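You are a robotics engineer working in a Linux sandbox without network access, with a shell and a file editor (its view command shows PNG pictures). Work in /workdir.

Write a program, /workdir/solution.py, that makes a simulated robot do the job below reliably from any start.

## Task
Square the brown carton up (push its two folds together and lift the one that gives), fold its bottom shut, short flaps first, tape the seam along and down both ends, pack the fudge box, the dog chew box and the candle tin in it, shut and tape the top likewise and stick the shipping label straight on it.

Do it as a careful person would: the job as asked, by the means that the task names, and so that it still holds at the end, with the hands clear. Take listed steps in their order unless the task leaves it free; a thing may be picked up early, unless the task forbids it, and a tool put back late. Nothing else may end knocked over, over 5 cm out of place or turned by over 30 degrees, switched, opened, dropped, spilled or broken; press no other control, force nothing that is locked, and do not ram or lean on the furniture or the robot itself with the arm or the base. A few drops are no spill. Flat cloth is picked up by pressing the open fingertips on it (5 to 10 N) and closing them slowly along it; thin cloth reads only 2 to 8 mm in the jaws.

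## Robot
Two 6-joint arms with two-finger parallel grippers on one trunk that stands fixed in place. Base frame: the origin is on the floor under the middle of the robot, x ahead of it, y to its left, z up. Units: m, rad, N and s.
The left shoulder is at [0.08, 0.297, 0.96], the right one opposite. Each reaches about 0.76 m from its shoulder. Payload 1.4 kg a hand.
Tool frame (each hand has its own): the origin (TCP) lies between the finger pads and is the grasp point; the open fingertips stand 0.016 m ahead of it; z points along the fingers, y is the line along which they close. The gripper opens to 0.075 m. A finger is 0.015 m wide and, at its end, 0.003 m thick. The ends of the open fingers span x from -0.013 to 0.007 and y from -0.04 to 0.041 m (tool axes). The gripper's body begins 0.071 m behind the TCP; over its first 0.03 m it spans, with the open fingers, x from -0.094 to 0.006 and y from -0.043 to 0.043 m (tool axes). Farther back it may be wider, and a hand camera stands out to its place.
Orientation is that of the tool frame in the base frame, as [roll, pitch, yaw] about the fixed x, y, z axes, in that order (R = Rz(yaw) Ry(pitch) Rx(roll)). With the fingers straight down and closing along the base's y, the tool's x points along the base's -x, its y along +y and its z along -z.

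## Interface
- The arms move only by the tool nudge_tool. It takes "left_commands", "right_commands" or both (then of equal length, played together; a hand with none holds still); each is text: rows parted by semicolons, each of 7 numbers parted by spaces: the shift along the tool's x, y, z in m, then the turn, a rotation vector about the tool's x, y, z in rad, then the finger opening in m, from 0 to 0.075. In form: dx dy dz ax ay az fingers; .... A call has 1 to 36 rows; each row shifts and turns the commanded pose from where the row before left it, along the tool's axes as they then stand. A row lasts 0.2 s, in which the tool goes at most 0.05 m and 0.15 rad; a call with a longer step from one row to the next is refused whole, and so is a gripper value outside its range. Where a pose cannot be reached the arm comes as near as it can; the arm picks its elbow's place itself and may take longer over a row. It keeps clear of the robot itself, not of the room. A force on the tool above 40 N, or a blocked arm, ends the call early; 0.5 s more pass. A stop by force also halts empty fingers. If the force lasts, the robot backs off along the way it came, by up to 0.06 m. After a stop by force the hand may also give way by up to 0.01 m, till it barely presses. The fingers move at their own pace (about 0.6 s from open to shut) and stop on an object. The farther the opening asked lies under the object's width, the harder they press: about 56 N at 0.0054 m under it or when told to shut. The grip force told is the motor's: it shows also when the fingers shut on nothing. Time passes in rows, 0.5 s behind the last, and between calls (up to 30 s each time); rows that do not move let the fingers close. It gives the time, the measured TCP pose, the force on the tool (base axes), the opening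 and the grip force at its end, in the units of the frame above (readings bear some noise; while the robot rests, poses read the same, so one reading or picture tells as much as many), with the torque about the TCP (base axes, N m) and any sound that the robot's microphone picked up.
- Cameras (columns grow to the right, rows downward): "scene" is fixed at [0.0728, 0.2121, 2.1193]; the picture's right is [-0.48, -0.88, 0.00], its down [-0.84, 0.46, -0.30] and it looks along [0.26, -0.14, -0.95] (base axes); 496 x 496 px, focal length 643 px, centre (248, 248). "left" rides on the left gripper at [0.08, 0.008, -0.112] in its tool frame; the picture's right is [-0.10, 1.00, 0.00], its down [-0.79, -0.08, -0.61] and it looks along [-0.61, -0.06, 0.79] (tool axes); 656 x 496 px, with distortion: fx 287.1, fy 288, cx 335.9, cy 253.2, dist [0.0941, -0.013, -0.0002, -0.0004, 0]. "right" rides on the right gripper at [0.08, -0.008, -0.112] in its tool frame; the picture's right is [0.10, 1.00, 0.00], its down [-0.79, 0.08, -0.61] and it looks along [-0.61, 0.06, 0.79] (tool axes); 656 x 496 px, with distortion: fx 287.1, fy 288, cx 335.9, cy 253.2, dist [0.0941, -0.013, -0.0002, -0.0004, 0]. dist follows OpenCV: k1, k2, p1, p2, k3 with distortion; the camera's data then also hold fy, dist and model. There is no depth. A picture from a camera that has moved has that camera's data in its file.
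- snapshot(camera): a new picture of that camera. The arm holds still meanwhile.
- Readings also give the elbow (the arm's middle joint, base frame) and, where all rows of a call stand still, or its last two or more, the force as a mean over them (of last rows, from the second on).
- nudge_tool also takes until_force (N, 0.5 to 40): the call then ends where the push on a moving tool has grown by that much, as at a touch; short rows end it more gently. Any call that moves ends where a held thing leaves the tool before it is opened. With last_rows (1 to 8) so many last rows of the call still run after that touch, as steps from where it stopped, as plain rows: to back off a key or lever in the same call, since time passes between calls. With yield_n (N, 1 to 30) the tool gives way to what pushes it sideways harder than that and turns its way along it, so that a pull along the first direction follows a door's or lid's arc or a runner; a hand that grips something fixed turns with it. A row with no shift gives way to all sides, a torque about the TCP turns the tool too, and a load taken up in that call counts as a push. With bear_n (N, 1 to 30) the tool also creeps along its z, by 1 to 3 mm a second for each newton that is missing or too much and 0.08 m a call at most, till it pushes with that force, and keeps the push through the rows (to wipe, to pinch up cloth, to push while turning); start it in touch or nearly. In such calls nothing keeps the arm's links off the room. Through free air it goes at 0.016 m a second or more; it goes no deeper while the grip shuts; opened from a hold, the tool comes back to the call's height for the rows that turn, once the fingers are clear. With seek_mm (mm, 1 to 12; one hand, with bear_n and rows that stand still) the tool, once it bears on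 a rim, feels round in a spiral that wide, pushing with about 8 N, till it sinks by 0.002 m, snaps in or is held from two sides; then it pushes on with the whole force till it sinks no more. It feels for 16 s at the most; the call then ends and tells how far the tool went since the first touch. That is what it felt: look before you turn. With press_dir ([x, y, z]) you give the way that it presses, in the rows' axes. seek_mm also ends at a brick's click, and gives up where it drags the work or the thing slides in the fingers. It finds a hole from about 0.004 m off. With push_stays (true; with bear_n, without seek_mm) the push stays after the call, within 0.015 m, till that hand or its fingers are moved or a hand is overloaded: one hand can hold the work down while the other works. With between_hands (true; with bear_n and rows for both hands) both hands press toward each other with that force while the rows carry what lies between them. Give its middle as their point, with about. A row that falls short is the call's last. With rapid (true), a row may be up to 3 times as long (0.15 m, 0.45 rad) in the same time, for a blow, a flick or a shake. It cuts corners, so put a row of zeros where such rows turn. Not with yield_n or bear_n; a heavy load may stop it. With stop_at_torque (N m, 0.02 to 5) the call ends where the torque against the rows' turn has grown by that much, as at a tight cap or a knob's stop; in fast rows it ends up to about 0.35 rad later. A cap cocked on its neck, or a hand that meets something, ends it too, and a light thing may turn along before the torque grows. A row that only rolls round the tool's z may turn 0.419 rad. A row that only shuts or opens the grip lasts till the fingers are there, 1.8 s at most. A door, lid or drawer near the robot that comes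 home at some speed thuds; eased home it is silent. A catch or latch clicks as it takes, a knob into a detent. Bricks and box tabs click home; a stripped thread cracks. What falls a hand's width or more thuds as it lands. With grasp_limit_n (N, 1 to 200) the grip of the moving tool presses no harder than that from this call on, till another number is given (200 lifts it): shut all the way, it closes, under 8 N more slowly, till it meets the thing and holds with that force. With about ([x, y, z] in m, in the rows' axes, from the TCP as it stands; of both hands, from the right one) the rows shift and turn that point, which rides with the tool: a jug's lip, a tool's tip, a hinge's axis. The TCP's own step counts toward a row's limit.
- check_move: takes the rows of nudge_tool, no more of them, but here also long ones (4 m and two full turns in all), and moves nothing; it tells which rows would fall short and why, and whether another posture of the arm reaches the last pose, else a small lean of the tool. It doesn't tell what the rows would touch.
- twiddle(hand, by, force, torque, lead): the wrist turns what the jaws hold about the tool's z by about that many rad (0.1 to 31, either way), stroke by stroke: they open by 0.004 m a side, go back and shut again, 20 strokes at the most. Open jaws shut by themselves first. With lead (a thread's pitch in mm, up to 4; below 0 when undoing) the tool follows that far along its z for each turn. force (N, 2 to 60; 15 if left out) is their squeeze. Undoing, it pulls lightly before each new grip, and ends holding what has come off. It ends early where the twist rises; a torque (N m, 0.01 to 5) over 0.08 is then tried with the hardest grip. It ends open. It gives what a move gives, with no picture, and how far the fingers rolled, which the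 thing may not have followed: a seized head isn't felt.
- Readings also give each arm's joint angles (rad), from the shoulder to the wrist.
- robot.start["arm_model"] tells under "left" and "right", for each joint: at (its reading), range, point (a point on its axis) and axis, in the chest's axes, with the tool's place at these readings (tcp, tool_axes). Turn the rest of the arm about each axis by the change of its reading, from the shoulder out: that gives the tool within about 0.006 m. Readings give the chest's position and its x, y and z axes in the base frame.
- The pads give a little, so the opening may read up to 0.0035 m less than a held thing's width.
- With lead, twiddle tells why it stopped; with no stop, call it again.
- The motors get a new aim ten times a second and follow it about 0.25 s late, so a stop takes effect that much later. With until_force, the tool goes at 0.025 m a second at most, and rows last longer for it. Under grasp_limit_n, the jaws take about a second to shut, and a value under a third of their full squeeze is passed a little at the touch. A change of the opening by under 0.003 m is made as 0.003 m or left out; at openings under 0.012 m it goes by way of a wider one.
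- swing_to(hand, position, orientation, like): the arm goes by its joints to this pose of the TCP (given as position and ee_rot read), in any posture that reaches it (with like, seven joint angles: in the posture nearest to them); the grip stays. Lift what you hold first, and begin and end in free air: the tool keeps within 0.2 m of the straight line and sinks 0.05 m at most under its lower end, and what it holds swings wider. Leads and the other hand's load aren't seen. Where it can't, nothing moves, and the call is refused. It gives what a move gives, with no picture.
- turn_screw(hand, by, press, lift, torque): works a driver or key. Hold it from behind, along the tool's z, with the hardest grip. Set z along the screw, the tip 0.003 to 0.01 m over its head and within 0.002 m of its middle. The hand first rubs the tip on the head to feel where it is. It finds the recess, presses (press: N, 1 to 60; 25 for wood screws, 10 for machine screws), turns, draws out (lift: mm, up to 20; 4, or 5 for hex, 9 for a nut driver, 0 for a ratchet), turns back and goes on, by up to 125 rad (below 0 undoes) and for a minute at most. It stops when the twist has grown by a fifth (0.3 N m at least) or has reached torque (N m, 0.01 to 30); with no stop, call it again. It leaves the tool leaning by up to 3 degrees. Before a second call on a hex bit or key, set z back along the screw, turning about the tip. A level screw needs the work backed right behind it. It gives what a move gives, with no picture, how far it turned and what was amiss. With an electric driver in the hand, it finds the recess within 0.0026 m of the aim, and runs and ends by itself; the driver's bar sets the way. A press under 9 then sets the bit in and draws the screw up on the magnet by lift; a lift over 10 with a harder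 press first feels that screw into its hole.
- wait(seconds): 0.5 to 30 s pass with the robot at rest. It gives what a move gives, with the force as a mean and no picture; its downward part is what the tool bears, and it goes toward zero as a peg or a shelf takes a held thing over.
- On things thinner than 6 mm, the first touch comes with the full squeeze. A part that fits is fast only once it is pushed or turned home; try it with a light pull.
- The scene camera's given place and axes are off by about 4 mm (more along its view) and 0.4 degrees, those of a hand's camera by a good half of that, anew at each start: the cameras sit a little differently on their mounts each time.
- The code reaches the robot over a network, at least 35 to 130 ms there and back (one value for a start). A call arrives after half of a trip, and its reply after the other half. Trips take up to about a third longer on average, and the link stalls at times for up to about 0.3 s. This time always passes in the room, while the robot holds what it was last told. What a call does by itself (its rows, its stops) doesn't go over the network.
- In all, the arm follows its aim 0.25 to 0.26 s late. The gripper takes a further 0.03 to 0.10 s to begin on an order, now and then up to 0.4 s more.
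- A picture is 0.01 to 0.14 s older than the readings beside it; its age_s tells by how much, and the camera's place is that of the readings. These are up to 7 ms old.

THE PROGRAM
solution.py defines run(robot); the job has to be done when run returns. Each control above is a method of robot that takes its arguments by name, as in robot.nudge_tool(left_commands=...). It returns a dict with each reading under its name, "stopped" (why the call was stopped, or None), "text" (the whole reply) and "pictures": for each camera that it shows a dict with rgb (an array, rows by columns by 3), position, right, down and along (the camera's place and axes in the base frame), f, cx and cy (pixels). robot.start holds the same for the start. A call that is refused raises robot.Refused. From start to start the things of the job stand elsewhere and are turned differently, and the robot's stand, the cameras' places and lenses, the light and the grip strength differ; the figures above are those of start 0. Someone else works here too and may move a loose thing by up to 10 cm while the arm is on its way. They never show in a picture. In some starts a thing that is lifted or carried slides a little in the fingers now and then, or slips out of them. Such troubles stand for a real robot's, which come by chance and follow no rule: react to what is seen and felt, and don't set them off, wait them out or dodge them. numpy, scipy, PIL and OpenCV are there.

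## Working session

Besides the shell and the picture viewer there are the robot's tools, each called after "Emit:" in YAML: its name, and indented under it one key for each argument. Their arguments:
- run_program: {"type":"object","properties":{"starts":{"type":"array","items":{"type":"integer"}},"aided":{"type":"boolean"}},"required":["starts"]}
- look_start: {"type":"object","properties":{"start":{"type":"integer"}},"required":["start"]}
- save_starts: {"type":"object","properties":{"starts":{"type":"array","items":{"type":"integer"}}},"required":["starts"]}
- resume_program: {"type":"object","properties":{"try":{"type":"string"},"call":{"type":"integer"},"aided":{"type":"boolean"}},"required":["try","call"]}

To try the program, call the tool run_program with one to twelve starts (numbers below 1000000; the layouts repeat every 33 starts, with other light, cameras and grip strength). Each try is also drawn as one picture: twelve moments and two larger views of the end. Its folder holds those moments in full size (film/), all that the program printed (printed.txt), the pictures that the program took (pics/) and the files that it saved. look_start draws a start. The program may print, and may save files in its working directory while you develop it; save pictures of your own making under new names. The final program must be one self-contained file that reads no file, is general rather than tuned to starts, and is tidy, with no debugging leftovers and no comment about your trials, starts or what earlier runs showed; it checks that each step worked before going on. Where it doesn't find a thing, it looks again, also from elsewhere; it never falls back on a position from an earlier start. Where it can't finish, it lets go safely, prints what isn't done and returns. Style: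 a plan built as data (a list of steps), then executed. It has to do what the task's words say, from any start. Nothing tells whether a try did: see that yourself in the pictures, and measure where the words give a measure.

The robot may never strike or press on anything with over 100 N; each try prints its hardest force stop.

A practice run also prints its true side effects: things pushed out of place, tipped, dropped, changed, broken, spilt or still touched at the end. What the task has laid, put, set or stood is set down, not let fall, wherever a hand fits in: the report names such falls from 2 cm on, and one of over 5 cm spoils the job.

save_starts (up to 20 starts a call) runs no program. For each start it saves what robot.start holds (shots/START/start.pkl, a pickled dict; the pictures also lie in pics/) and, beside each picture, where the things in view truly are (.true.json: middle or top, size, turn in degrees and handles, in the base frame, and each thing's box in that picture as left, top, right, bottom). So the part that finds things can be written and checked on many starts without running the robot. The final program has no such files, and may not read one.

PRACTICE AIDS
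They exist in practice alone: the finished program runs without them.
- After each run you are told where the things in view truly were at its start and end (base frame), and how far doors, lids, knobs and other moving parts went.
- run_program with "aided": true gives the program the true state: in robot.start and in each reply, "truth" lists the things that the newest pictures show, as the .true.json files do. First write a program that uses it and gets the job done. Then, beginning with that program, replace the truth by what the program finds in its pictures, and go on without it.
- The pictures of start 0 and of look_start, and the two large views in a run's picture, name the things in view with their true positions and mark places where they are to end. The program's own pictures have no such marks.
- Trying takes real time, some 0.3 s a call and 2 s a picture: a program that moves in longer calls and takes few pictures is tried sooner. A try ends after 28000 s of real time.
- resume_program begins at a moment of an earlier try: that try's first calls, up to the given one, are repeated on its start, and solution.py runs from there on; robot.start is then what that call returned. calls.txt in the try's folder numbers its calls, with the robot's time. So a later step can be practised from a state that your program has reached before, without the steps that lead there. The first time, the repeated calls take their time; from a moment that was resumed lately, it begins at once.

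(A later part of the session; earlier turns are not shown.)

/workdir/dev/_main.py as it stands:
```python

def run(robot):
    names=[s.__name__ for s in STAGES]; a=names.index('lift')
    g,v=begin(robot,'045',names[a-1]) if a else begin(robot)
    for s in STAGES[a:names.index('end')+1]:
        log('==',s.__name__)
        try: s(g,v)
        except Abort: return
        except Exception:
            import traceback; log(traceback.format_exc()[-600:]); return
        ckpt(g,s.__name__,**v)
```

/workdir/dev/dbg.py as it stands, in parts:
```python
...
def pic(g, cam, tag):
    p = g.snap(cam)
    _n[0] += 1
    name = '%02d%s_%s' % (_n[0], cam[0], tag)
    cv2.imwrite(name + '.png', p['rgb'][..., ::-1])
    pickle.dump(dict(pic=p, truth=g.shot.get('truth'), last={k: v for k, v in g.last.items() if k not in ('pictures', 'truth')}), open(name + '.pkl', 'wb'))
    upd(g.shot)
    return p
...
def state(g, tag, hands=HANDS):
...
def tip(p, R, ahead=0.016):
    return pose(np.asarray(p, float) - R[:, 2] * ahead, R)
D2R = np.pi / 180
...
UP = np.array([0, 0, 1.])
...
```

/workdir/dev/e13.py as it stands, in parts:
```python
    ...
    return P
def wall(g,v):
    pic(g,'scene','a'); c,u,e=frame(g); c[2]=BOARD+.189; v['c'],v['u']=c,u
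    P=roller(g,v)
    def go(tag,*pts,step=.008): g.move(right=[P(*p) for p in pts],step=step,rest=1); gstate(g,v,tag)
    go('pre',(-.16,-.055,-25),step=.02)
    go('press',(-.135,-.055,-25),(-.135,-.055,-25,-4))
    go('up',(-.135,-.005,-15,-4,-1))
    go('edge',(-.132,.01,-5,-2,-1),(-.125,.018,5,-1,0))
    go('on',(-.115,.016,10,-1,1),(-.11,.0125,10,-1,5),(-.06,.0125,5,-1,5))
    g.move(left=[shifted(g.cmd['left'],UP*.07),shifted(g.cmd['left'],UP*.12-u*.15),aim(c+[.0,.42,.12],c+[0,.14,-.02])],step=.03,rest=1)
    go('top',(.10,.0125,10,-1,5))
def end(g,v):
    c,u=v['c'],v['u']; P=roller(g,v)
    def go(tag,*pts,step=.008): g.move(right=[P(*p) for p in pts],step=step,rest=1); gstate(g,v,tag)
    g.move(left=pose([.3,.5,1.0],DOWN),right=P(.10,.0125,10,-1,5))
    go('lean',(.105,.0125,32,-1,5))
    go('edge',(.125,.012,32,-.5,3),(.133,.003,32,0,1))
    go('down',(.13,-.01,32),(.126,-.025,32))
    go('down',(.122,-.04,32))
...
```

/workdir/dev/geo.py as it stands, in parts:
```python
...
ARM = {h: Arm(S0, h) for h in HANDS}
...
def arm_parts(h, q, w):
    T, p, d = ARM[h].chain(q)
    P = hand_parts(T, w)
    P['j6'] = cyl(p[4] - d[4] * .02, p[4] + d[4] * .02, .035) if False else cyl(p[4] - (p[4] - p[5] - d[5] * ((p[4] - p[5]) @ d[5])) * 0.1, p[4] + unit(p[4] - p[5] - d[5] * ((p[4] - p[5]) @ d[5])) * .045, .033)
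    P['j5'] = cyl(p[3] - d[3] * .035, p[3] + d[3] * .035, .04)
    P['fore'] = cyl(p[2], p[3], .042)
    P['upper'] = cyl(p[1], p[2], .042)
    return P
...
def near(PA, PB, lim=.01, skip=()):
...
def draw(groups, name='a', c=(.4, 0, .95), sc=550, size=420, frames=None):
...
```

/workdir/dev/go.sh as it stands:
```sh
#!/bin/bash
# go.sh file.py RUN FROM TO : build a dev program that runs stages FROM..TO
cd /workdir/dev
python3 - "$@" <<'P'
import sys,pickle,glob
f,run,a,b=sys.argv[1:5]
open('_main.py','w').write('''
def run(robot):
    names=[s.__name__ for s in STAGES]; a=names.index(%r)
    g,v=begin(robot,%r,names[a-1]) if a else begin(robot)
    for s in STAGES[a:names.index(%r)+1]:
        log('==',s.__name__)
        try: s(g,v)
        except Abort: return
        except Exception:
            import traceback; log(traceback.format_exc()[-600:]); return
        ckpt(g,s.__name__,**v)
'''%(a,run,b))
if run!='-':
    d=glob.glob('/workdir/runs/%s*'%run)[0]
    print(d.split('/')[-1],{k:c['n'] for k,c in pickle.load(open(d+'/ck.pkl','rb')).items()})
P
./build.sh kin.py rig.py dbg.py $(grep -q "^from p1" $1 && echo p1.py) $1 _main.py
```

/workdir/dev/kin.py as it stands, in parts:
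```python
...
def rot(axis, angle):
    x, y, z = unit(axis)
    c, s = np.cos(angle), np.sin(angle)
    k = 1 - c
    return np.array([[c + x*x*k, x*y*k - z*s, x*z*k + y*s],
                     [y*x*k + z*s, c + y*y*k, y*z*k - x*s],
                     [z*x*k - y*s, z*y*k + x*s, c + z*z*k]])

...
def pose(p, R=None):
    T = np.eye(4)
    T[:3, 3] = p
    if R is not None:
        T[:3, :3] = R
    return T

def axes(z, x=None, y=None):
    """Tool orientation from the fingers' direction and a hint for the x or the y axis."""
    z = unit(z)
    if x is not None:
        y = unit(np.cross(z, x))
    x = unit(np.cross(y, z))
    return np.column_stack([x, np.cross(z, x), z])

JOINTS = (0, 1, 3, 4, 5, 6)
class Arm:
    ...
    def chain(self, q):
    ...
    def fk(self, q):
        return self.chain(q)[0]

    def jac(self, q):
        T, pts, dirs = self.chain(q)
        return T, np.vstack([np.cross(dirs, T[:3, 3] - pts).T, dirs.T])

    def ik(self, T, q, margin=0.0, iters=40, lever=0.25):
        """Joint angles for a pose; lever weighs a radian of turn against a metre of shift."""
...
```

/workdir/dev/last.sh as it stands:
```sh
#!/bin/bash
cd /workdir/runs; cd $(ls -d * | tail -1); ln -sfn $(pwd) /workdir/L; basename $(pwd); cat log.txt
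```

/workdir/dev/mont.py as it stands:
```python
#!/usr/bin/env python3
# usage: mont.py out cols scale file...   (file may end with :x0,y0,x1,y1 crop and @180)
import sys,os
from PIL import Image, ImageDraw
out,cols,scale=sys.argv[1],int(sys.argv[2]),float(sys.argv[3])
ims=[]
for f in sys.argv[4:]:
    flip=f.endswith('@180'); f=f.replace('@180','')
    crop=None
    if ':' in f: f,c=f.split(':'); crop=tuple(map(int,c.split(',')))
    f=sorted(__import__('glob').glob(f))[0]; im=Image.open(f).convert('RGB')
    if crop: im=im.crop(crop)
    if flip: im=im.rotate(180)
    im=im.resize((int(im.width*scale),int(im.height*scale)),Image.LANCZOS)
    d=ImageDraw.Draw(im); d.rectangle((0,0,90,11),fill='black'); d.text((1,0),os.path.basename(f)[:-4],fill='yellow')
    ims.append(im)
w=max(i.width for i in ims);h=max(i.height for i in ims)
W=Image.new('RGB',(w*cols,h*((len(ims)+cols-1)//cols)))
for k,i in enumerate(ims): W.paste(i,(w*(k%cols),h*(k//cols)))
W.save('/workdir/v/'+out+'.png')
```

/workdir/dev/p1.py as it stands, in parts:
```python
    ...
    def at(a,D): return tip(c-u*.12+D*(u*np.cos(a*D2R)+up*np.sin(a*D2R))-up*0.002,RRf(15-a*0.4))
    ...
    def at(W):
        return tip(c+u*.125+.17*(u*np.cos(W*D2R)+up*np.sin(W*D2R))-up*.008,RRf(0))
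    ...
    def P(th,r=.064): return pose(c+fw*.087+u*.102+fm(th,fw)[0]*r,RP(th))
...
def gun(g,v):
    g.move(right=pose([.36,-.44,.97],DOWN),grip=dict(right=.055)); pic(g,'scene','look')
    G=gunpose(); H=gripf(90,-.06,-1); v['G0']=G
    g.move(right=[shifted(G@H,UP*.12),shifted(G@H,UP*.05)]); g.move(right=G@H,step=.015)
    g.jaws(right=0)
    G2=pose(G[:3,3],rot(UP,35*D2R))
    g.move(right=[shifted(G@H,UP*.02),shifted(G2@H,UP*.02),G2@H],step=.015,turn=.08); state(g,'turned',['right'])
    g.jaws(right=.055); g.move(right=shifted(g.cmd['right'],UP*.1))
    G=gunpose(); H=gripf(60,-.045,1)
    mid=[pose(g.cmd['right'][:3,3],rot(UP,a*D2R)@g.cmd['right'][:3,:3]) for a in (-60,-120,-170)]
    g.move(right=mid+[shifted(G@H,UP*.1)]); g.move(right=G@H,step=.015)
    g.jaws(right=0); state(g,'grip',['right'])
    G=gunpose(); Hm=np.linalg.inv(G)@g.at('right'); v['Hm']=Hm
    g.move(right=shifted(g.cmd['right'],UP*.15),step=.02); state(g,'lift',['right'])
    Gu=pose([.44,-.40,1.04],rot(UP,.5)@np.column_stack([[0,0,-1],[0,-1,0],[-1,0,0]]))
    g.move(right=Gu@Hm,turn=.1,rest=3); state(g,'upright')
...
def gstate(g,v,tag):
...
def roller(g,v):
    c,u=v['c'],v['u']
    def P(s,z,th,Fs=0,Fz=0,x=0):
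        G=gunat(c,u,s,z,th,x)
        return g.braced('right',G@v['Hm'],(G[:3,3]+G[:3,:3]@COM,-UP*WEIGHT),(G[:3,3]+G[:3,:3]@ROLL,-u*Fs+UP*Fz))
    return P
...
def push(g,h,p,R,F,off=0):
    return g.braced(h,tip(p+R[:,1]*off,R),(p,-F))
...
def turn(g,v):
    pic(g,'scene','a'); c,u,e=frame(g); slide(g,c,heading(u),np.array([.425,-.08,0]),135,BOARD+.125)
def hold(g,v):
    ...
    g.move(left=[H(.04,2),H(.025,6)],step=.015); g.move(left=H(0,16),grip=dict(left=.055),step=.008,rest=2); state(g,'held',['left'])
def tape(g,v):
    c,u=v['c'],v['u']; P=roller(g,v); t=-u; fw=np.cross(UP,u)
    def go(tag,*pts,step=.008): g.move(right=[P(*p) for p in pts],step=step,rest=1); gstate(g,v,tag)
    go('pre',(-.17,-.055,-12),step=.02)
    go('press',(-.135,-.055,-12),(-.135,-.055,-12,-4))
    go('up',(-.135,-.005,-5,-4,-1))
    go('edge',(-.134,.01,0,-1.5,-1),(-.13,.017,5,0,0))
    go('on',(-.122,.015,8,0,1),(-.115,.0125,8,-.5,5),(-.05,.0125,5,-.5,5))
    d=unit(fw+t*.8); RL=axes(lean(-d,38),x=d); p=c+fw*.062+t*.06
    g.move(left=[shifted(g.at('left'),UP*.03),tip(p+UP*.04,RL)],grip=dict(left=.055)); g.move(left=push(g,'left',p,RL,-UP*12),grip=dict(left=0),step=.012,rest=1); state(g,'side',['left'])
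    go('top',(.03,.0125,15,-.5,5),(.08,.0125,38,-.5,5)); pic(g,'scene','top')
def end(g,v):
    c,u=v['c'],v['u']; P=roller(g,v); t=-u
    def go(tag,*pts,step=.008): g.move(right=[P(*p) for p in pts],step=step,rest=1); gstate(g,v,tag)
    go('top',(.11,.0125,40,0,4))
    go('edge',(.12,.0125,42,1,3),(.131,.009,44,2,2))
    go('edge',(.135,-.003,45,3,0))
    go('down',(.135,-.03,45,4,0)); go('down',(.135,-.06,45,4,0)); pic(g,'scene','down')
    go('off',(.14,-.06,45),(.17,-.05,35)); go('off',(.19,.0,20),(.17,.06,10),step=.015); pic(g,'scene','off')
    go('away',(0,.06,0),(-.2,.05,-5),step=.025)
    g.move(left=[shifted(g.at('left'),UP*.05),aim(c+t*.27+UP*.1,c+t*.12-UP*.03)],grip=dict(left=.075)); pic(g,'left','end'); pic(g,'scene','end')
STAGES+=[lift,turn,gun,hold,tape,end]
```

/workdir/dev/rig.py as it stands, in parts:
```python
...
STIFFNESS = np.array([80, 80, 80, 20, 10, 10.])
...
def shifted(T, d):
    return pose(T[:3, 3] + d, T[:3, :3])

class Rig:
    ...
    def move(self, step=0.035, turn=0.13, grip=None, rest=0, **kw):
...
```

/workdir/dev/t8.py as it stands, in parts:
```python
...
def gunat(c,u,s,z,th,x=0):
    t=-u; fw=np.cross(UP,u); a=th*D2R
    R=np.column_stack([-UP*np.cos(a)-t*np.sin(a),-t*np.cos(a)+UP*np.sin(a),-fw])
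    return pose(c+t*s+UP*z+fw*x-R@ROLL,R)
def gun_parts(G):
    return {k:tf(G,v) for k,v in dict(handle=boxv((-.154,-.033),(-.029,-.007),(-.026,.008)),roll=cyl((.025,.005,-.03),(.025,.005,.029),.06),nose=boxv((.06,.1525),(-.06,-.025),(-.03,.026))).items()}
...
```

View /workdir/v/a.png

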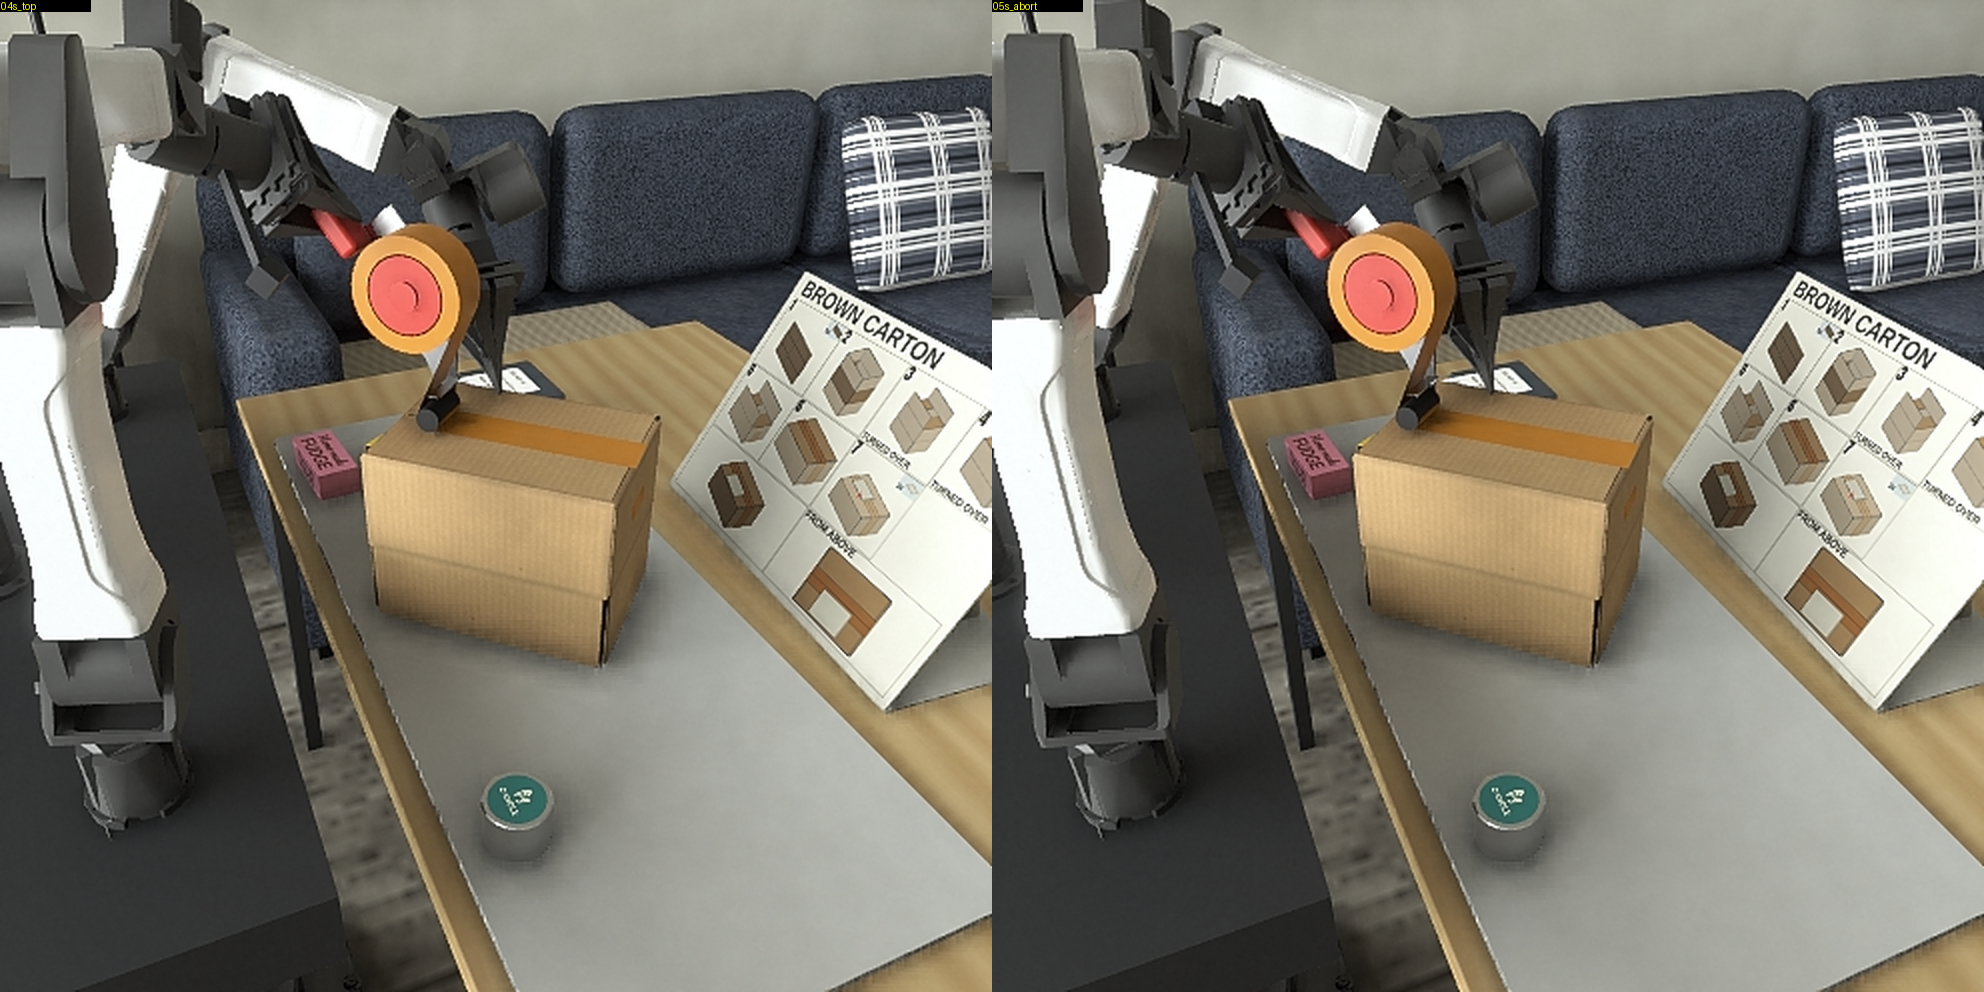

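```bash
cd /workdir/dev; cat > t9.py <<'E'
from t8 import *
D=pickle.load(open('/workdir/runs/053_start11/data.pkl','rb'))
d=D[-1]; ck=pickle.load(open('/workdir/runs/053_start11/ck.pkl','rb'))['tape']
J=list(JOINTS)
ql=np.array(d['last']['left_joint angles'])[J]; qr=np.array(d['last']['right_joint angles'])[J]
print(np.degrees(ql),np.degrees(qr), d['last']['left_elbow'], d['last']['right_elbow'])
qc,_=ARM['left'].ik(ck['cmd']['left'],ql); print(np.degrees(qc))
PR=arm_parts('right',qr,.02)
for q in (ql,qc):
    PL=arm_parts('left',q,0)
    print(sorted(near(PR,PL,.06),key=lambda a:a[2])[:6]); print(ARM['left'].chain(q)[1])
print(ARM['right'].chain(qr)[1])
G=ARM['right'].fk(qr)@np.linalg.inv(ck['v']['Hm'])
print(sorted(near(gun_parts(G),arm_parts('left',ql,0),.06),key=lambda a:a[2])[:6])
draw([(PR,(0,0,200)),(arm_parts('left',ql,0),(200,0,0)),(gun_parts(G),(0,150,0))],c=(.3,0,1.05),sc=650,size=500)
E
python3 t9.py; sed -n 1,200p /workdir/runs/053_start11/calls.txt | tail -12 | cut -c1-250
```

```text
[ 23.491  28.705  83.423  41.711  42.685 -62.109] [ 69.786   1.49   94.996  23.377 128.572 -20.798] [0.194, 0.2411, 1.1919] [0.069, -0.2751, 1.224]
[ 23.302  32.508  86.496  48.076  48.535 -62.238]
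[('body', 'fore', 58)]
[[0.06  0.3   0.919]
 [0.078 0.292 0.96 ]
 [0.195 0.241 1.191]
 [0.423 0.142 1.155]
 [0.486 0.115 1.106]
 [0.453 0.101 1.067]]
[('f+', 'fore', 60)]
[[0.06  0.3   0.919]
 [0.078 0.292 0.96 ]
 [0.209 0.236 1.182]
 [0.432 0.14  1.116]
 [0.483 0.118 1.053]
 [0.444 0.109 1.018]]
[[ 0.06  -0.3    0.919]
 [ 0.067 -0.281  0.96 ]
 [ 0.069 -0.275  1.224]
 [ 0.156 -0.04   1.256]
 [ 0.185  0.039  1.253]
 [ 0.207  0.035  1.205]]
[('roll', 'body', 13), ('nose', 'f-', 32), ('nose', 'body', 32), ('roll', 'f-', 35), ('nose', 'f+', 35), ('handle', 'fore', 42)]
65 173.2 s nudge_tool
66 176.5 s nudge_tool
67 179.2 s nudge_tool
68 181.8 s nudge_tool
69 183.7 s nudge_tool
70 187.2 s nudge_tool
71 190.0 s nudge_tool
72 192.5 s nudge_tool
73 199.7 s nudge_tool
74 199.8 s snapshot
75 201.0 s nudge_tool
76 201.1 s snapshot
```

View /workdir/v/a.png

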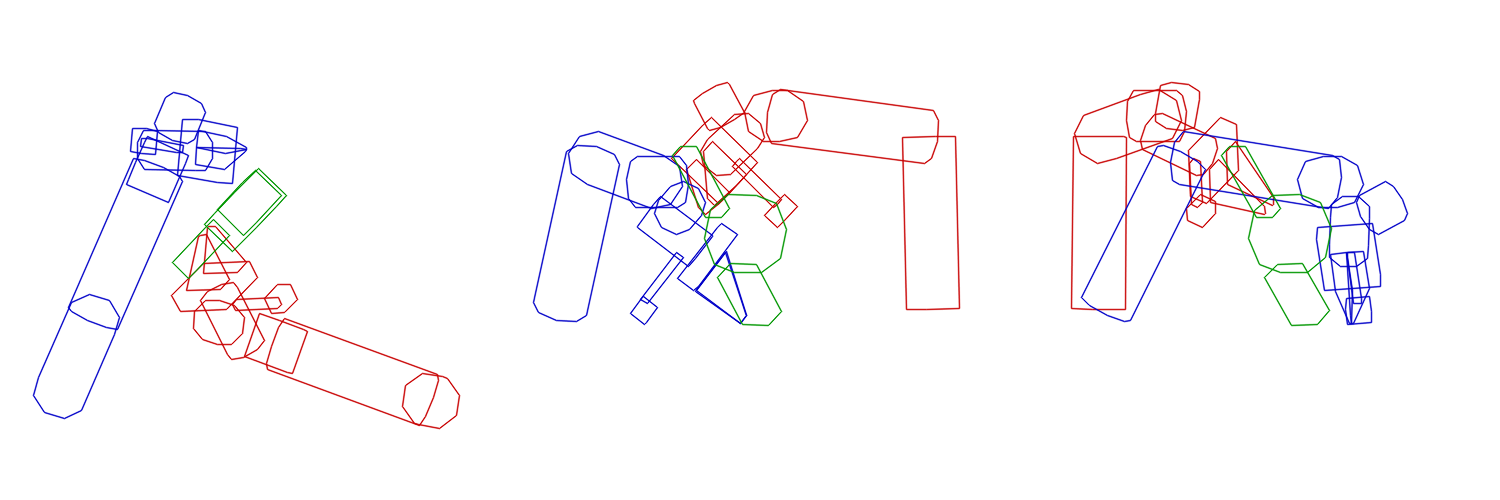

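```bash
cd /workdir/dev; cat > t10.py <<'E'
from t8 import *
def gripf(al,gx=-.07,flip=1):
    a=al*D2R
    return tip([gx,-.018,-.024],axes([np.cos(a),0,-np.sin(a)],x=flip*np.array([np.sin(a),0,np.cos(a)])))
def hd(b): return np.array([np.cos(b*D2R),np.sin(b*D2R),0])
def lean(d,p): return d*np.cos(p*D2R)-UP*np.sin(p*D2R)
if __name__=='__main__':
  print(Hm,gripf(60,-.045))
  for al in (60,75,90):
    H=gripf(al,-.045 if al<80 else -.055)
    for top in (.937,.857):
      for cx,cy in ((.42,-.08),(.42,-.16),(.47,-.08),(.47,-.16),(.47,-.22)):
        out=''
        for beta in (125,135,145,155,165):
            c=np.array([cx,cy,top]); t=hd(beta); u=-t
            q,_,_=ik('right',gunat(c,u,0,.04,10)@H); q0=q; best=None
            for th in (10,5,0,-5,-10,-15,-20,-25):
                q,e,m=ik('right',gunat(c,u,-.16,-.055+.02,th)@H,q)
                if e<1e-3 and m>.03: best=th
            q=q0; ok=None
            for th in (20,25,30,35,40,45,50):
                good=True
                for s,z in ((.125,.04),(.135,-.04),(.165,-.04)):
                    q,e,m=ik('right',gunat(c,u,s,z,th)@H,q); good&=e<1e-3 and m>.03
                if good: ok=th
            out+=' | %d: %4s %4s'%(beta,best,ok)
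        print(al,top,cx,cy,out)
E
time python3 t10.py
```

```text
[[ 0.869 -0.021  0.495 -0.054]
 [-0.012 -1.    -0.022 -0.02 ]
 [ 0.495  0.014 -0.869 -0.005]
 [ 0.     0.     0.     1.   ]] [[ 0.866  0.     0.5   -0.053]
 [ 0.    -1.     0.    -0.018]
 [ 0.5    0.    -0.866 -0.01 ]
 [ 0.     0.     0.     1.   ]]
60 0.937 0.42 -0.08  | 125:  -25   50 | 135:  -20   50 | 145:   -5   50 | 155:    5   50 | 165:   10   50
60 0.937 0.42 -0.16  | 125:  -25   50 | 135:  -10   50 | 145:    0   50 | 155:    5   50 | 165:   10   50
60 0.937 0.47 -0.08  | 125:  -25   50 | 135:   -5   50 | 145:    5   50 | 155:   10   50 | 165: None   50
60 0.937 0.47 -0.16  | 125:  -15   50 | 135:    0   50 | 145:    5   50 | 155: None   50 | 165: None   50
60 0.937 0.47 -0.22  | 125:   -5   50 | 135:    5   50 | 145:   10   50 | 155: None   50 | 165: None   50
60 0.857 0.42 -0.08  | 125:  -25   50 | 135:  -25   50 | 145:  -15   50 | 155:   -5   50 | 165:    0   50
60 0.857 0.42 -0.16  | 125:  -25   50 | 135:  -20   50 | 145:  -10   50 | 155:    0   50 | 165:    5   50
60 0.857 0.47 -0.08  | 125:  -25   50 | 135:  -15   50 | 145:   -5   50 | 155:    5   50 | 165:   10   50
60 0.857 0.47 -0.16  | 125:  -25   50 | 135:  -10   50 | 145:    0   50 | 155:    5   50 | 165:   10   50
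60 0.857 0.47 -0.22  | 125:  -15   50 | 135:   -5   50 | 145:    0   50 | 155:   10   50 | 165: None   50
75 0.937 0.42 -0.08  | 125:  -25   50 | 135:  -25   50 | 145:  -25   50 | 155:  -10   50 | 165:    0   50
75 0.937 0.42 -0.16  | 125:  -25   50 | 135:  -25   50 | 145:  -20   50 | 155:   -5   50 | 165:    5   50
75 0.937 0.47 -0.08  | 125:  -25   50 | 135:  -25   50 | 145:  -10   50 | 155:    0   50 | 165:   10   50
75 0.937 0.47 -0.16  | 125:  -25   50 | 135:  -20   50 | 145:   -5   50 | 155:    5   50 | 165: None   50
75 0.937 0.47 -0.22  | 125:  -25   50 | 135:  -10   50 | 145:    0   50 | 155:   10   50 | 165: None   50
75 0.857 0.42 -0.08  | 125:  -25   50 | 135:  -25   50 | 145:  -25   50 | 155:  -20   50 | 165:  -10   50
75 0.857 0.42 -0.16  | 125:  -25   50 | 135:  -25   50 | 145:  -25   50 | 155:  -15   45 | 165:   -5   40
75 0.857 0.47 -0.08  | 125:  -25   50 | 135:  -25   50 | 145:  -20   50 | 155:  -10   50 | 165:    0   50
75 0.857 0.47 -0.16  | 125:  -25   50 | 135:  -25   50 | 145:  -15   50 | 155:   -5   50 | 165:    5   40
75 0.857 0.47 -0.22  | 125:  -25   50 | 135:  -20   50 | 145:  -10   50 | 155:    0   40 | 165:   10   40
90 0.937 0.42 -0.08  | 125:  -25   50 | 135:  -25   50 | 145:  -25   50 | 155:  -25   50 | 165:  -20   50
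90 0.937 0.42 -0.16  | 125:  -25   50 | 135:  -25   50 | 145:  -25   50 | 155:  -25   50 | 165:  -20   50
90 0.937 0.47 -0.08  | 125:  -25   50 | 135:  -25   50 | 145:  -25   50 | 155:  -15   50 | 165:   -5   50
90 0.937 0.47 -0.16  | 125:  -25   50 | 135:  -25   50 | 145:  -25   50 | 155:  -15   50 | 165:   -5   50
90 0.937 0.47 -0.22  | 125:  -25   50 | 135:  -25   50 | 145:  -20   50 | 155:  -10   50 | 165: None   45
90 0.857 0.42 -0.08  | 125:  -25   50 | 135:  -25   50 | 145:  -25   50 | 155:  -25   50 | 165:  -25   30
90 0.857 0.42 -0.16  | 125:  -25   50 | 135:  -25   50 | 145:  -25   50 | 155:  -25   20 | 165:  -25   20
90 0.857 0.47 -0.08  | 125:  -25   50 | 135:  -25   50 | 145:  -25   50 | 155:  -25   50 | 165:  -10   40
90 0.857 0.47 -0.16  | 125:  -25   50 | 135:  -25   50 | 145:  -25   50 | 155:  -20   30 | 165:  -10   25
90 0.857 0.47 -0.22  | 125:  -25   50 | 135:  -25   50 | 145:  -25   30 | 155:  -15   25 | 165: None   25
real	0m10.331s
user	0m10.341s
sys	0m0.069s
```

```bash
cd /workdir/dev; cat > t11.py <<'E'
from t10 import *
import sys
K=STIFFNESS
def mind(PA,PB,lim=.12):
    best=(lim*1000,'','')
    for a,A in PA.items():
        for b,B in PB.items():
            if np.linalg.norm(A.mean(0)-B.mean(0))-np.linalg.norm(A-A.mean(0),axis=1).max()-np.linalg.norm(B-B.mean(0),axis=1).max()>best[0]/1000: continue
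            v=A.mean(0)-B.mean(0)
            for i in range(25):
                s=A[np.argmin(A@v)]-B[np.argmax(B@v)]; d=s-v
                if -(v@d)<1e-4*np.linalg.norm(v): break
                v=v+d*np.clip(-(v@d)/(d@d),0,1)
            n=np.linalg.norm(v)*1000
            if n<best[0]: best=(int(n),a,b)
    return best
if __name__=='__main__':
  al=80; H=gripf(al,-.052)
  for top in (.937,):
    for cx,cy in ((.44,-.08),(.44,-.15)):
      for beta in (135,145,155):
        c=np.array([cx,cy,top]); t=hd(beta); u=-t; fw=np.cross(UP,u)
        R=[];q=None
        for s,z,th in ((0,.013,10),(.06,.013,15),(.12,.013,36),(.135,-.05,36),(.16,-.04,30)):
            G=gunat(c,u,s,z,th); q,e,m=ik('right',G@H,q); R.append((arm_parts('right',q,.02),gun_parts(G)))
        res=[]
        for sh in (0,.06):
          for hdg in (40,60,80):
            for pitch in (25,40,55):
                d=hd(hdg); RL=axes(lean(-d,pitch),x=d); p=c+fw*.062+t*sh
                ql,el,ml=ik('left',tip(p,RL))
                if el>1e-3 or ml<.05: continue
                T,J=ARM['left'].jac(ql); qc=ql-J.T@np.r_[UP*10,np.cross(p-T[:3,3],UP*10)]/K
                if min((qc-ARM['left'].lo).min(),(ARM['left'].hi-qc).min())<.03: continue
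                PL=arm_parts('left',ql,0); PC=arm_parts('left',qc,0)
                a=min(mind(r,PC) for r,_ in R); b=min(mind(gp,PL) for _,gp in R)
                res.append((min(a[0]-60,b[0]-15),sh,hdg,pitch,a,b))
        res.sort(reverse=True)
        print(top,cx,cy,beta)
        for r in res[:3]: print('    ',r)
E
time python3 t11.py
```

```text
0.937 0.44 -0.08 135
     (11, 0.06, 80, 25, (71, 'f+', 'fore'), (27, 'nose', 'f-'))
     (-4, 0, 80, 25, (56, 'f+', 'fore'), (27, 'handle', 'fore'))
     (-8, 0.06, 80, 40, (52, 'f+', 'fore'), (13, 'roll', 'body'))
0.937 0.44 -0.08 145
     (12, 0.06, 80, 25, (101, 'f+', 'fore'), (27, 'nose', 'f-'))
     (12, 0, 80, 25, (91, 'f+', 'fore'), (27, 'nose', 'f-'))
     (7, 0, 80, 40, (71, 'f+', 'fore'), (22, 'roll', 'body'))
0.937 0.44 -0.08 155
     (12, 0.06, 80, 25, (120.0, '', ''), (27, 'nose', 'f-'))
     (12, 0, 80, 25, (120.0, '', ''), (27, 'nose', 'f-'))
     (11, 0.06, 80, 40, (105, 'f+', 'body'), (26, 'nose', 'f-'))
0.937 0.44 -0.15 135
     (12, 0.06, 80, 25, (87, 'f+', 'fore'), (27, 'nose', 'f-'))
     (12, 0, 80, 25, (73, 'f+', 'fore'), (27, 'nose', 'f-'))
     (-2, 0.06, 80, 40, (65, 'f+', 'fore'), (13, 'roll', 'body'))
0.937 0.44 -0.15 145
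     (12, 0.06, 80, 25, (118, 'f-', 'fore'), (27, 'nose', 'f-'))
     (12, 0, 80, 25, (115, 'f+', 'fore'), (27, 'nose', 'f-'))
     (7, 0, 80, 40, (93, 'f+', 'fore'), (22, 'roll', 'body'))
0.937 0.44 -0.15 155
     (13, 0.06, 60, 25, (120.0, '', ''), (28, 'nose', 'f+'))
     (12, 0.06, 80, 25, (120.0, '', ''), (27, 'nose', 'f-'))
     (12, 0, 80, 25, (120.0, '', ''), (27, 'nose', 'f-'))
real	0m2.735s
user	0m2.713s
sys	0m0.086s
```

```bash
cd /workdir/dev
python3 - <<'E'
import glob,json,numpy as np,pickle
for k in range(33):
    f=glob.glob('/workdir/shots/%d/**/*scene*.true.json'%k,recursive=True)[0]
    T=json.load(open(f)); T=T if isinstance(T,list) else T.get('things',T)
    if k==0: print([t['name'] for t in T])
    d={t['name']:t for t in T}
    def s(n):
        t=[v for kk,v in d.items() if kk==n or (n in kk and n!='brown carton')]
        if not t: return '      --     '
        t=t[0]; c=t.get('centre',t.get('top')); return '%4d %4d %4d'%(c[0]*1000,c[1]*1000,t.get('yaw',0))
    print(k,' | '.join(s(n) for n in ('brown carton','tape gun','fudge','dog','tin','shipping label')))
E
```

```text
['brown carton', 'fudge box', 'brown carton inside', 'dog chew box', 'candle tin', 'shipping label', 'brown carton back bottom flap', 'brown carton left bottom flap', 'brown carton left wall', 'brown carton front bottom flap', 'label feeder', 'brown carton back wall', 'brown carton left top flap', 'grey packing board', 'brown carton front top flap', 'brown carton back top flap']
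0  474   21  -89 |       --      |  330  222   82 |  449  203 -130 |  331 -306   73 |  591  287  -89
1  479  146  -94 |       --      |  360  340  -86 |  469  383  104 |  335 -227 -177 |  595  360  -90
2  529   56  -87 |       --      |  315  282   65 |  447  334   -2 |  390 -287    3 |  545  310  -90
3  376    9  -89 |       --      |  256  251  -85 |  384  221   47 |  275 -343  -89 |  490  277  -89
4  426   51  -89 |  445 -409   11 |  325  339  -99 |  422  280  111 |  320 -300  -89 |  542  318  -89
5  377   56  -89 |       --      |  257  299  -85 |  371  252  134 |  274 -296  -89 |  492  323  -89
6  469  -45  -90 |       --      |  333  142  103 |  471  183  -15 |  356 -394  -90 |  590  219  -90
7  525   45  -90 |       --      |  410  290  -86 |  496  324   79 |  395 -283   96 |  645  310  -90
8  396  -39  -78 |       --      |  289  183 -113 |  428  235   55 |  312 -407  -90 |  541  208  -90
9  473  115  -89 |       --      |  345  295   89 |  443  304  -97 |  368 -237  -89 |  589  382  -89
10  525   45  -90 |       --      |  410  290  -86 |  523  312    0 |  415 -305  -90 |  645  310  -90
11  425   -5  -90 |       --      |  310  240  -86 |  418  236 -146 |  315 -355  -90 |  545  260  -90
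12  524  -83  -89 |       --      |  391  120  -80 |  523  186   40 |  419 -435  -89 |  640  183  -89
13  470   69  -91 |       --      |  358  315  -87 |  482  276  -87 |  357 -280  -91 |  593  333  -91
14  425  -55  -90 |       --      |  307  233 -120 |  426  133 -128 |  391 -380  -90 |  545  210  -90
15  523  -60  -90 |       --      |  409  185  -86 |  504  185  -92 |  412 -410  -90 |  644  205  -90
16  371   33  -89 |  390 -428   11 |  303  320   98 |  398  189    0 |  265 -319  -89 |  488  299  -89
17  433  -21  -86 |       --      |  301  209   69 |  407  167   93 |  315 -355  -90 |  545  260  -90
18  427   84  -89 |  447 -377   11 |  276  284  -90 |  371  293 -166 |  322 -268  -89 |  543  351  -89
19  529   81  -85 |       --      |  399  281  129 |  541  323 -124 |  533 -270   77 |  645  310  -90
20  425  -55  -90 |       --      |  279  237  -89 |  433  219  -70 |  315 -405  -90 |  545  210  -90
21  475 -105  -90 |  489 -566   10 |  351   77  150 |  490  164   31 |  333 -428   86 |  595  160  -90
22  479  -63  -89 |       --      |  351  204 -103 |  490  152 -177 |  376 -416  -89 |  593  204  -89
23  475   95  -90 |       --      |  360  340  -86 |  488  359 -172 |  364 -226   -4 |  595  360  -90
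24  526   42  -95 |       --      |  302  251 -171 |  433  309 -156 |  285    7   33 |  543  311  -89
25  425  -55  -90 |       --      |  286  138  -90 |  444  221 -129 |  315 -405  -90 |  545  210  -90
26  470   -2  -91 |  442 -470   11 |  313  286   90 |  408  218   75 |  316 -361  -89 |  537  257  -89
27  427  -87  -89 |       --      |  309  157  -85 |  411  106   87 |  320 -438  -89 |  544  179  -89
28  475   45  -90 |  489 -416   10 |  338  305   64 |  468  263 -138 |  365 -305  -90 |  595  310  -90
29  428   60  -89 |       --      |  295  210    3 |  402  304  -91 |  327 -293  -89 |  541  328  -89
30  430   81  -89 |       --      |  309  324  -85 |  433  260   90 |  328 -271  -89 |  544  349  -89
31  387 -117   -3 |       --      |  278  158   84 |  410  121 -179 |  316 -434  -89 |  541  183  -89
32  521   44  -90 |       --      |  392  317  -87 |  535  284  -64 |  412 -306  -90 |  640  309  -90
```

```bash
cd /workdir/dev; cp p1.py p1_053.py; python3 - <<'E'
s=open('p1.py').read()
s=s.replace("""    G2=pose(G[:3,3],rot(UP,35*D2R))
""","""    yaw=np.arctan2(G[1,3]+.3,G[0,3]-.06)+68*D2R
    G2=pose(G[:3,3]+[0,-.03,0],rot(UP,yaw))
""")
s=s.replace("H=gripf(60,-.045,1)","H=gripf(78,-.055,1)")
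s=s.replace("np.array([.425,-.08,0]),135","np.array([.43,-.11,0]),145")
a=s.index('def tape(g,v):'); b=s.index('def end(g,v):')
s=s[:a]+'''def wall(g,v):
    c,u=v['c'],v['u']; P=roller(g,v); t=-u; fw=np.cross(UP,u)
    def go(tag,*pts,step=.008): g.move(right=[P(*p) for p in pts],step=step,rest=1); gstate(g,v,tag)
    go('pre',(-.17,-.055,-20),step=.02)
    go('press',(-.135,-.055,-20),(-.135,-.055,-20,-5))
    go('up',(-.135,-.035,-20,-5))
    go('up',(-.135,-.015,-18,-5))
    go('up',(-.135,-.003,-15,-5))
    go('edge',(-.131,.008,-10,-3,3))
    go('on',(-.122,.0125,-5,-1,5),(-.11,.0125,0,0,5),step=.006)
    go('on',(-.05,.0125,5,0,5))
def tape(g,v):
    c,u=v['c'],v['u']; P=roller(g,v); t=-u; fw=np.cross(UP,u)
    def go(tag,*pts,step=.008): g.move(right=[P(*p) for p in pts],step=step,rest=1); gstate(g,v,tag)
    d=hd(80); RL=axes(lean(-d,33),x=d); p=c+fw*.062+t*.05
    g.move(left=[shifted(g.at('left'),UP*.03),tip(p+UP*.04,RL)],grip=dict(left=.055)); g.move(left=push(g,'left',p,RL,-UP*11),grip=dict(left=0),step=.012,rest=1); state(g,'side',['left'])
    go('top',(.03,.0125,15,-.5,5),(.08,.0125,38,-.5,5)); pic(g,'scene','top')
'''+s[b:]
s=s.replace("STAGES+=[lift,turn,gun,hold,tape,end]","STAGES+=[lift,turn,gun,hold,wall,tape,end]")
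open('p1.py','w').write(s)
E
./go.sh p1.py 053 turn end
```

```text
053_start11 {'lift': 43, 'turn': 48, 'gun': 61, 'hold': 65, 'tape': 74}
built
```

Emit:
resume_program:
  try: "053_start11"
  call: 43
  aided: true

```text
start 11: the program ran to its end; ended at 223 s after 47 calls; force stops 0; side effects: parcel gun is still touched; picture: runs/054_start11/film.png
truly, at the start (base frame, m): brown carton middle [0.425, -0.005, 0.75], turned -90.0 degrees; fudge box middle [0.31, 0.24, 0.766], turned -86.0 degrees; brown carton inside top [0.38, -0.005, 0.836], turned -90.0 degrees; dog chew box middle [0.418, 0.236, 0.768], turned -146.0 degrees; candle tin middle [0.315, -0.355, 0.768], turned -90.0 degrees; shipping label middle [0.545, 0.26, 0.823], turned -90.0 degrees; brown carton left bottom flap middle [0.335, 0.03, 0.757], turned to 0.0 degrees (shut 90.0, open 0.0); brown carton back bottom flap middle [0.331, -0.175, 0.76], turned to 0.0 degrees (shut 90.0, open 0.0); brown carton front bottom flap middle [0.331, -0.005, 0.75], turned to 0.0 degrees (shut 90.0, open 0.0); brown carton left wall middle [0.425, 0.03, 0.757], turned to 2.0 degrees (shut 90.0, open 0.0); label feeder middle [0.571, 0.26, 0.785], turned -90.0 degrees; brown carton right bottom flap middle [0.335, -0.21, 0.753], turned to -0.0 degrees (shut 90.0, open 0.0); brown carton back wall middle [0.425, -0.175, 0.76], turned to 178.0 degrees (shut 90.0, open 0.0); brown carton left top flap middle [0.515, 0.03, 0.757], turned to 0.0 degrees (shut 90.0, open 0.0); grey packing board middle [0.45, -0.09, 0.744], turned -90.0 degrees; brown carton right wall middle [0.425, -0.21, 0.753], turned to 2.0 degrees (shut 90.0, open 0.0)
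truly, at the end (base frame, m): brown carton middle [0.399, -0.161, 0.884], turned -34.0 degrees; brown carton inside top [0.447, -0.088, 0.929], turned -34.0 degrees; candle tin middle [0.315, -0.355, 0.768], turned -90.0 degrees; shipping label middle [0.545, 0.26, 0.823], turned -90.0 degrees; red tape gun middle [0.657, -0.232, 1.127], turned 102.0 degrees; brown carton left bottom flap middle [0.381, -0.045, 0.931], turned to 89.9 degrees (shut 90.0, open 0.0); brown carton left wall middle [0.345, -0.021, 0.884], turned to 90.0 degrees (shut 90.0, open 0.0); brown carton back bottom flap middle [0.471, -0.052, 0.935], turned to 89.6 degrees (shut 90.0, open 0.0); brown carton front bottom flap middle [0.423, -0.125, 0.935], turned to 90.2 degrees (shut 90.0, open 0.0); brown carton back wall middle [0.495, -0.016, 0.884], turned to 90.0 degrees (shut 90.0, open 0.0); brown carton left top flap middle [0.345, -0.021, 0.795], turned to 0.0 degrees (shut 90.0, open 0.0); brown carton right bottom flap middle [0.512, -0.132, 0.931], turned to 89.9 degrees (shut 90.0, open 0.0); brown carton front top flap middle [0.398, -0.161, 0.791], turned to -0.8 degrees (shut 90.0, open 0.0); brown carton right wall middle [0.548, -0.156, 0.884], turned to 90.0 degrees (shut 90.0, open 0.0); grey packing board middle [0.45, -0.091, 0.744], turned -90.0 degrees; brown carton right top flap middle [0.548, -0.156, 0.795], turned to -0.0 degrees (shut 90.0, open 0.0)
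truly, parts that move: brown carton left bottom flap turns from 90 (shut) to 0 (open) degrees: 0 at the start, 0 to 90 on the way, 89.9 at the end; brown carton back bottom flap turns from 90 (shut) to 0 (open) degrees: 0 at the start, 0 to 89.6 on the way, 89.6 at the end; brown carton front bottom flap turns from 90 (shut) to 0 (open) degrees: 0 at the start, 0 to 90.3 on the way, 90.2 at the end; brown carton left wall turns from 90 (shut) to 0 (open) degrees: 2 at the start, 2 to 91 on the way, 90 at the end; brown carton right bottom flap turns from 90 (shut) to 0 (open) degrees: -0 at the start, -0 to 90 on the way, 89.9 at the end; brown carton back wall turns from 90 (shut) to 0 (open) degrees: 178 at the start, 89 to 178 on the way, 90 at the end; brown carton left top flap turns from 90 (shut) to 0 (open) degrees: 0 at the start, 0 to 0 on the way, 0 at the end; brown carton right wall turns from 90 (shut) to 0 (open) degrees: 2 at the start, 2 to 91 on the way, 90 at the end
```

```bash
/workdir/dev/last.sh
```

```text
054_start11
resumed 125.1 125.1 0,0,0,0,0,0
== turn
squeeze t130 C[356,-91,884 y-84 t90] G[439,-466,777 y10 t0] Fu[310,240,766 y-86 t0] Ti[315,-355,768 y-90 t0] bb=47 fb=48 lb=87 rb=88 ft=1 rt=0 W=90 |l 428,57,882 e1,9,-6 r2,1,1 F-1,3,0 w60.0 |r 450,-218,881 e2,-8,-3 r-1,-1,0 F2,-3,0 w0.0
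slid t133 C[397,-162,884 y-34 t90] rb=87 |l 316,-30,879 e-9,6,-13 r3,2,-1 F-3,4,0 w60.0 |r 534,-197,881 e8,-8,0 r-1,-3,-1 F-5,1,0 w0.0
  lean right 565,-219,1010 0mm 7deg
off t136 C[398,-162,884 y-34 t90]
CKPT turn call 48
== gun
turned t145 G[439,-493,777 y46 t0] Do[418,236,768 y-146 t0] lt=0 |r 409,-550,778 e0,1,9 r0,0,0 F-2,2,2 w21.7
grip t157 G[438,-492,777 y47 t0] |r 413,-548,772 e2,0,3 r0,0,0 F-1,1,1 w21.7
lift t159 G[429,-496,903 y47 t3] |r 405,-549,900 e-6,-2,-19 r-1,3,0 F-2,3,-5 w21.7
upright t166 G[428,-395,1019 y137 t88] |l 286,-8,1009 e1,0,-3 r0,0,0 F0,0,-1 w60.0 |r 431,-379,1075 e-5,1,-23 r2,5,-2 F-2,1,-5 w21.7
CKPT gun call 61
== hold
held t173 C[397,-163,884 y-34 t90] G[428,-395,1020 y137 t88] bb=89 fb=90 lb=90 rb=90 ft=2 |l 382,-49,952 e26,-26,63 r-9,-9,0 F-1,1,18 w54.5
CKPT hold call 65
== wall
pre (s-169 z-51 x-1 th-19) (s-168 z-49 x0 th-20) F(-0.6 0.8 0.1) t176 G[660,-241,1003 y143 t91]
  extra {'heard': 'rip'}
press (s-133 z-51 x3 th-20) (s-137 z-50 x2 th-20) F(-4.9 0.9 2.3) t179 heard=rip G[636,-220,1002 y141 t92]
  extra {'heard': 'rip'}
up (s-133 z-32 x5 th-19) (s-137 z-30 x4 th-19) F(-4.9 1.1 4.1) t180 heard=rip G[636,-218,1023 y141 t92]
  extra {'heard': 'rip'}
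up (s-133 z-16 x4 th-18) (s-137 z-15 x4 th-18) F(-4.6 0.7 4.1) t182 heard=rip G[634,-217,1040 y140 t92]
  extra {'heard': 'rip'}
up (s-125 z6 x6 th-16) (s-127 z8 x5 th-16) F(-4.2 2.3 3.6) t183 heard=rip C[397,-164,884 y-34 t90] G[623,-208,1067 y138 t93]
  extra {'heard': 'rip'}
edge (s-97 z10 x3 th-15) (s-96 z14 x4 th-15) F(-0.5 2.6 2.5) t184 heard=rip C[396,-164,884 y-34 t90] G[597,-187,1074 y145 t91] bb=90
on (s-97 z10 x-1 th-2) (s-94 z14 x0 th-3) F(0.7 5.0 -1.0) t186 C[396,-165,884 y-34 t90] G[568,-175,1089 y138 t90]
  extra {'heard': 'rip'}
on (s-57 z11 x0 th6) (s-53 z14 x-1 th5) F(-0.4 4.8 -0.4) t189 heard=rip G[518,-143,1095 y-30 t90]
CKPT wall call 73
== tape
side t195 C[397,-164,884 y-34 t90] G[518,-142,1095 y-29 t90] |l 456,-3,953 e22,-27,62 r-11,-9,-2 F1,-1,13 w0.0
  extra {'heard': 'rip, rip, rip, rip, rip'}
top (s83 z14 x4 th37) (s85 z14 x7 th38) F(-0.0 5.5 -0.3) t202 heard=rip, rip, rip, rip, rip C[398,-163,884 y-34 t90] G[336,-14,1091 y-32 t90] ft=1
CKPT tape call 77
== end
  extra {'heard': 'rip'}
top (s109 z14 x0 th40) (s110 z15 x2 th41) F(0.6 4.9 -1.2) t204 heard=rip G[307,2,1089 y-33 t90] L[545,260,823 y-90 t0]
edge (s114 z15 x-8 th47) (s116 z15 x-2 th48) F(0.5 2.4 -0.4) t206 G[288,12,1082 y-35 t89]
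edge (s107 z14 x-11 th50) (s110 z15 x-8 th51) F(1.0 2.1 -1.1) t207 G[287,10,1078 y-36 t89]
  extra {'heard': 'rip'}
down (s96 z12 x-5 th52) (s99 z13 x0 th53) F(2.1 6.1 -1.1) t208 heard=rip G[292,8,1073 y-35 t92]
down (s86 z11 x0 th55) (s89 z14 x5 th56) F(3.0 10.6 -2.0) t210 G[296,8,1069 y-34 t95]
  extra {'heard': 'rip'}
off (s166 z-43 x0 th36) (s169 z-43 x0 th37) F(0.9 2.4 -2.4) t212 heard=rip C[399,-161,884 y-34 t90] G[266,28,1034 y-33 t89]
off (s170 z55 x-6 th10) (s174 z55 x-6 th11) F(-0.1 0.5 -1.7) t215 G[315,-9,1139 y-40 t88]
  extra {'heard': 'snap'}
away (s-198 z52 x14 th-4) (s-197 z54 x15 th-4) F(-0.2 0.8 -0.2) t220 heard=snap G[658,-232,1127 y101 t94]
CKPT end call 90
```

```bash
cd /workdir/dev; python3 - <<'E'
s=open('p1.py').read()
a=s.index("    go('top',(.11,.0125,40,0,4))"); b=s.index("    go('away'")
s=s[:a]+'''    go('top',(.11,.0125,38,0,4.5))
    go('edge',(.128,.0125,38,0,4),step=.006)
    go('edge',(.138,.008,38,0,2),step=.006)
    go('edge',(.136,-.005,38,2,0),(.135,-.008,38,5,0))
    go('down',(.135,-.03,38,5,0)); go('down',(.135,-.055,38,5,0)); pic(g,'scene','down')
    go('cut',(.135,-.055,28,4,0)); go('cut',(.135,-.055,20,4,0)); go('cut',(.137,-.055,14,3,0))
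    go('off',(.14,-.06,25),(.17,-.05,30)); go('off',(.19,.0,20),(.17,.06,10),step=.015); pic(g,'scene','off')
'''+s[b:]
open('p1.py','w').write(s)
E
./go.sh p1.py 054 end end; cd ..; rm v/a.png; python3 dev/mont.py a 3 1.3 L/05s_down.png L/07l_end.png L/08s_end.png; ls L/*.png
```

```text
054_start11 {'turn': 48, 'gun': 61, 'hold': 65, 'wall': 73, 'tape': 77, 'end': 90}
built
L/01s_a.png
L/02s_look.png
L/03s_a.png
L/04s_top.png
L/05s_down.png
L/06s_off.png
L/07l_end.png
L/08s_end.png
L/film.png
```

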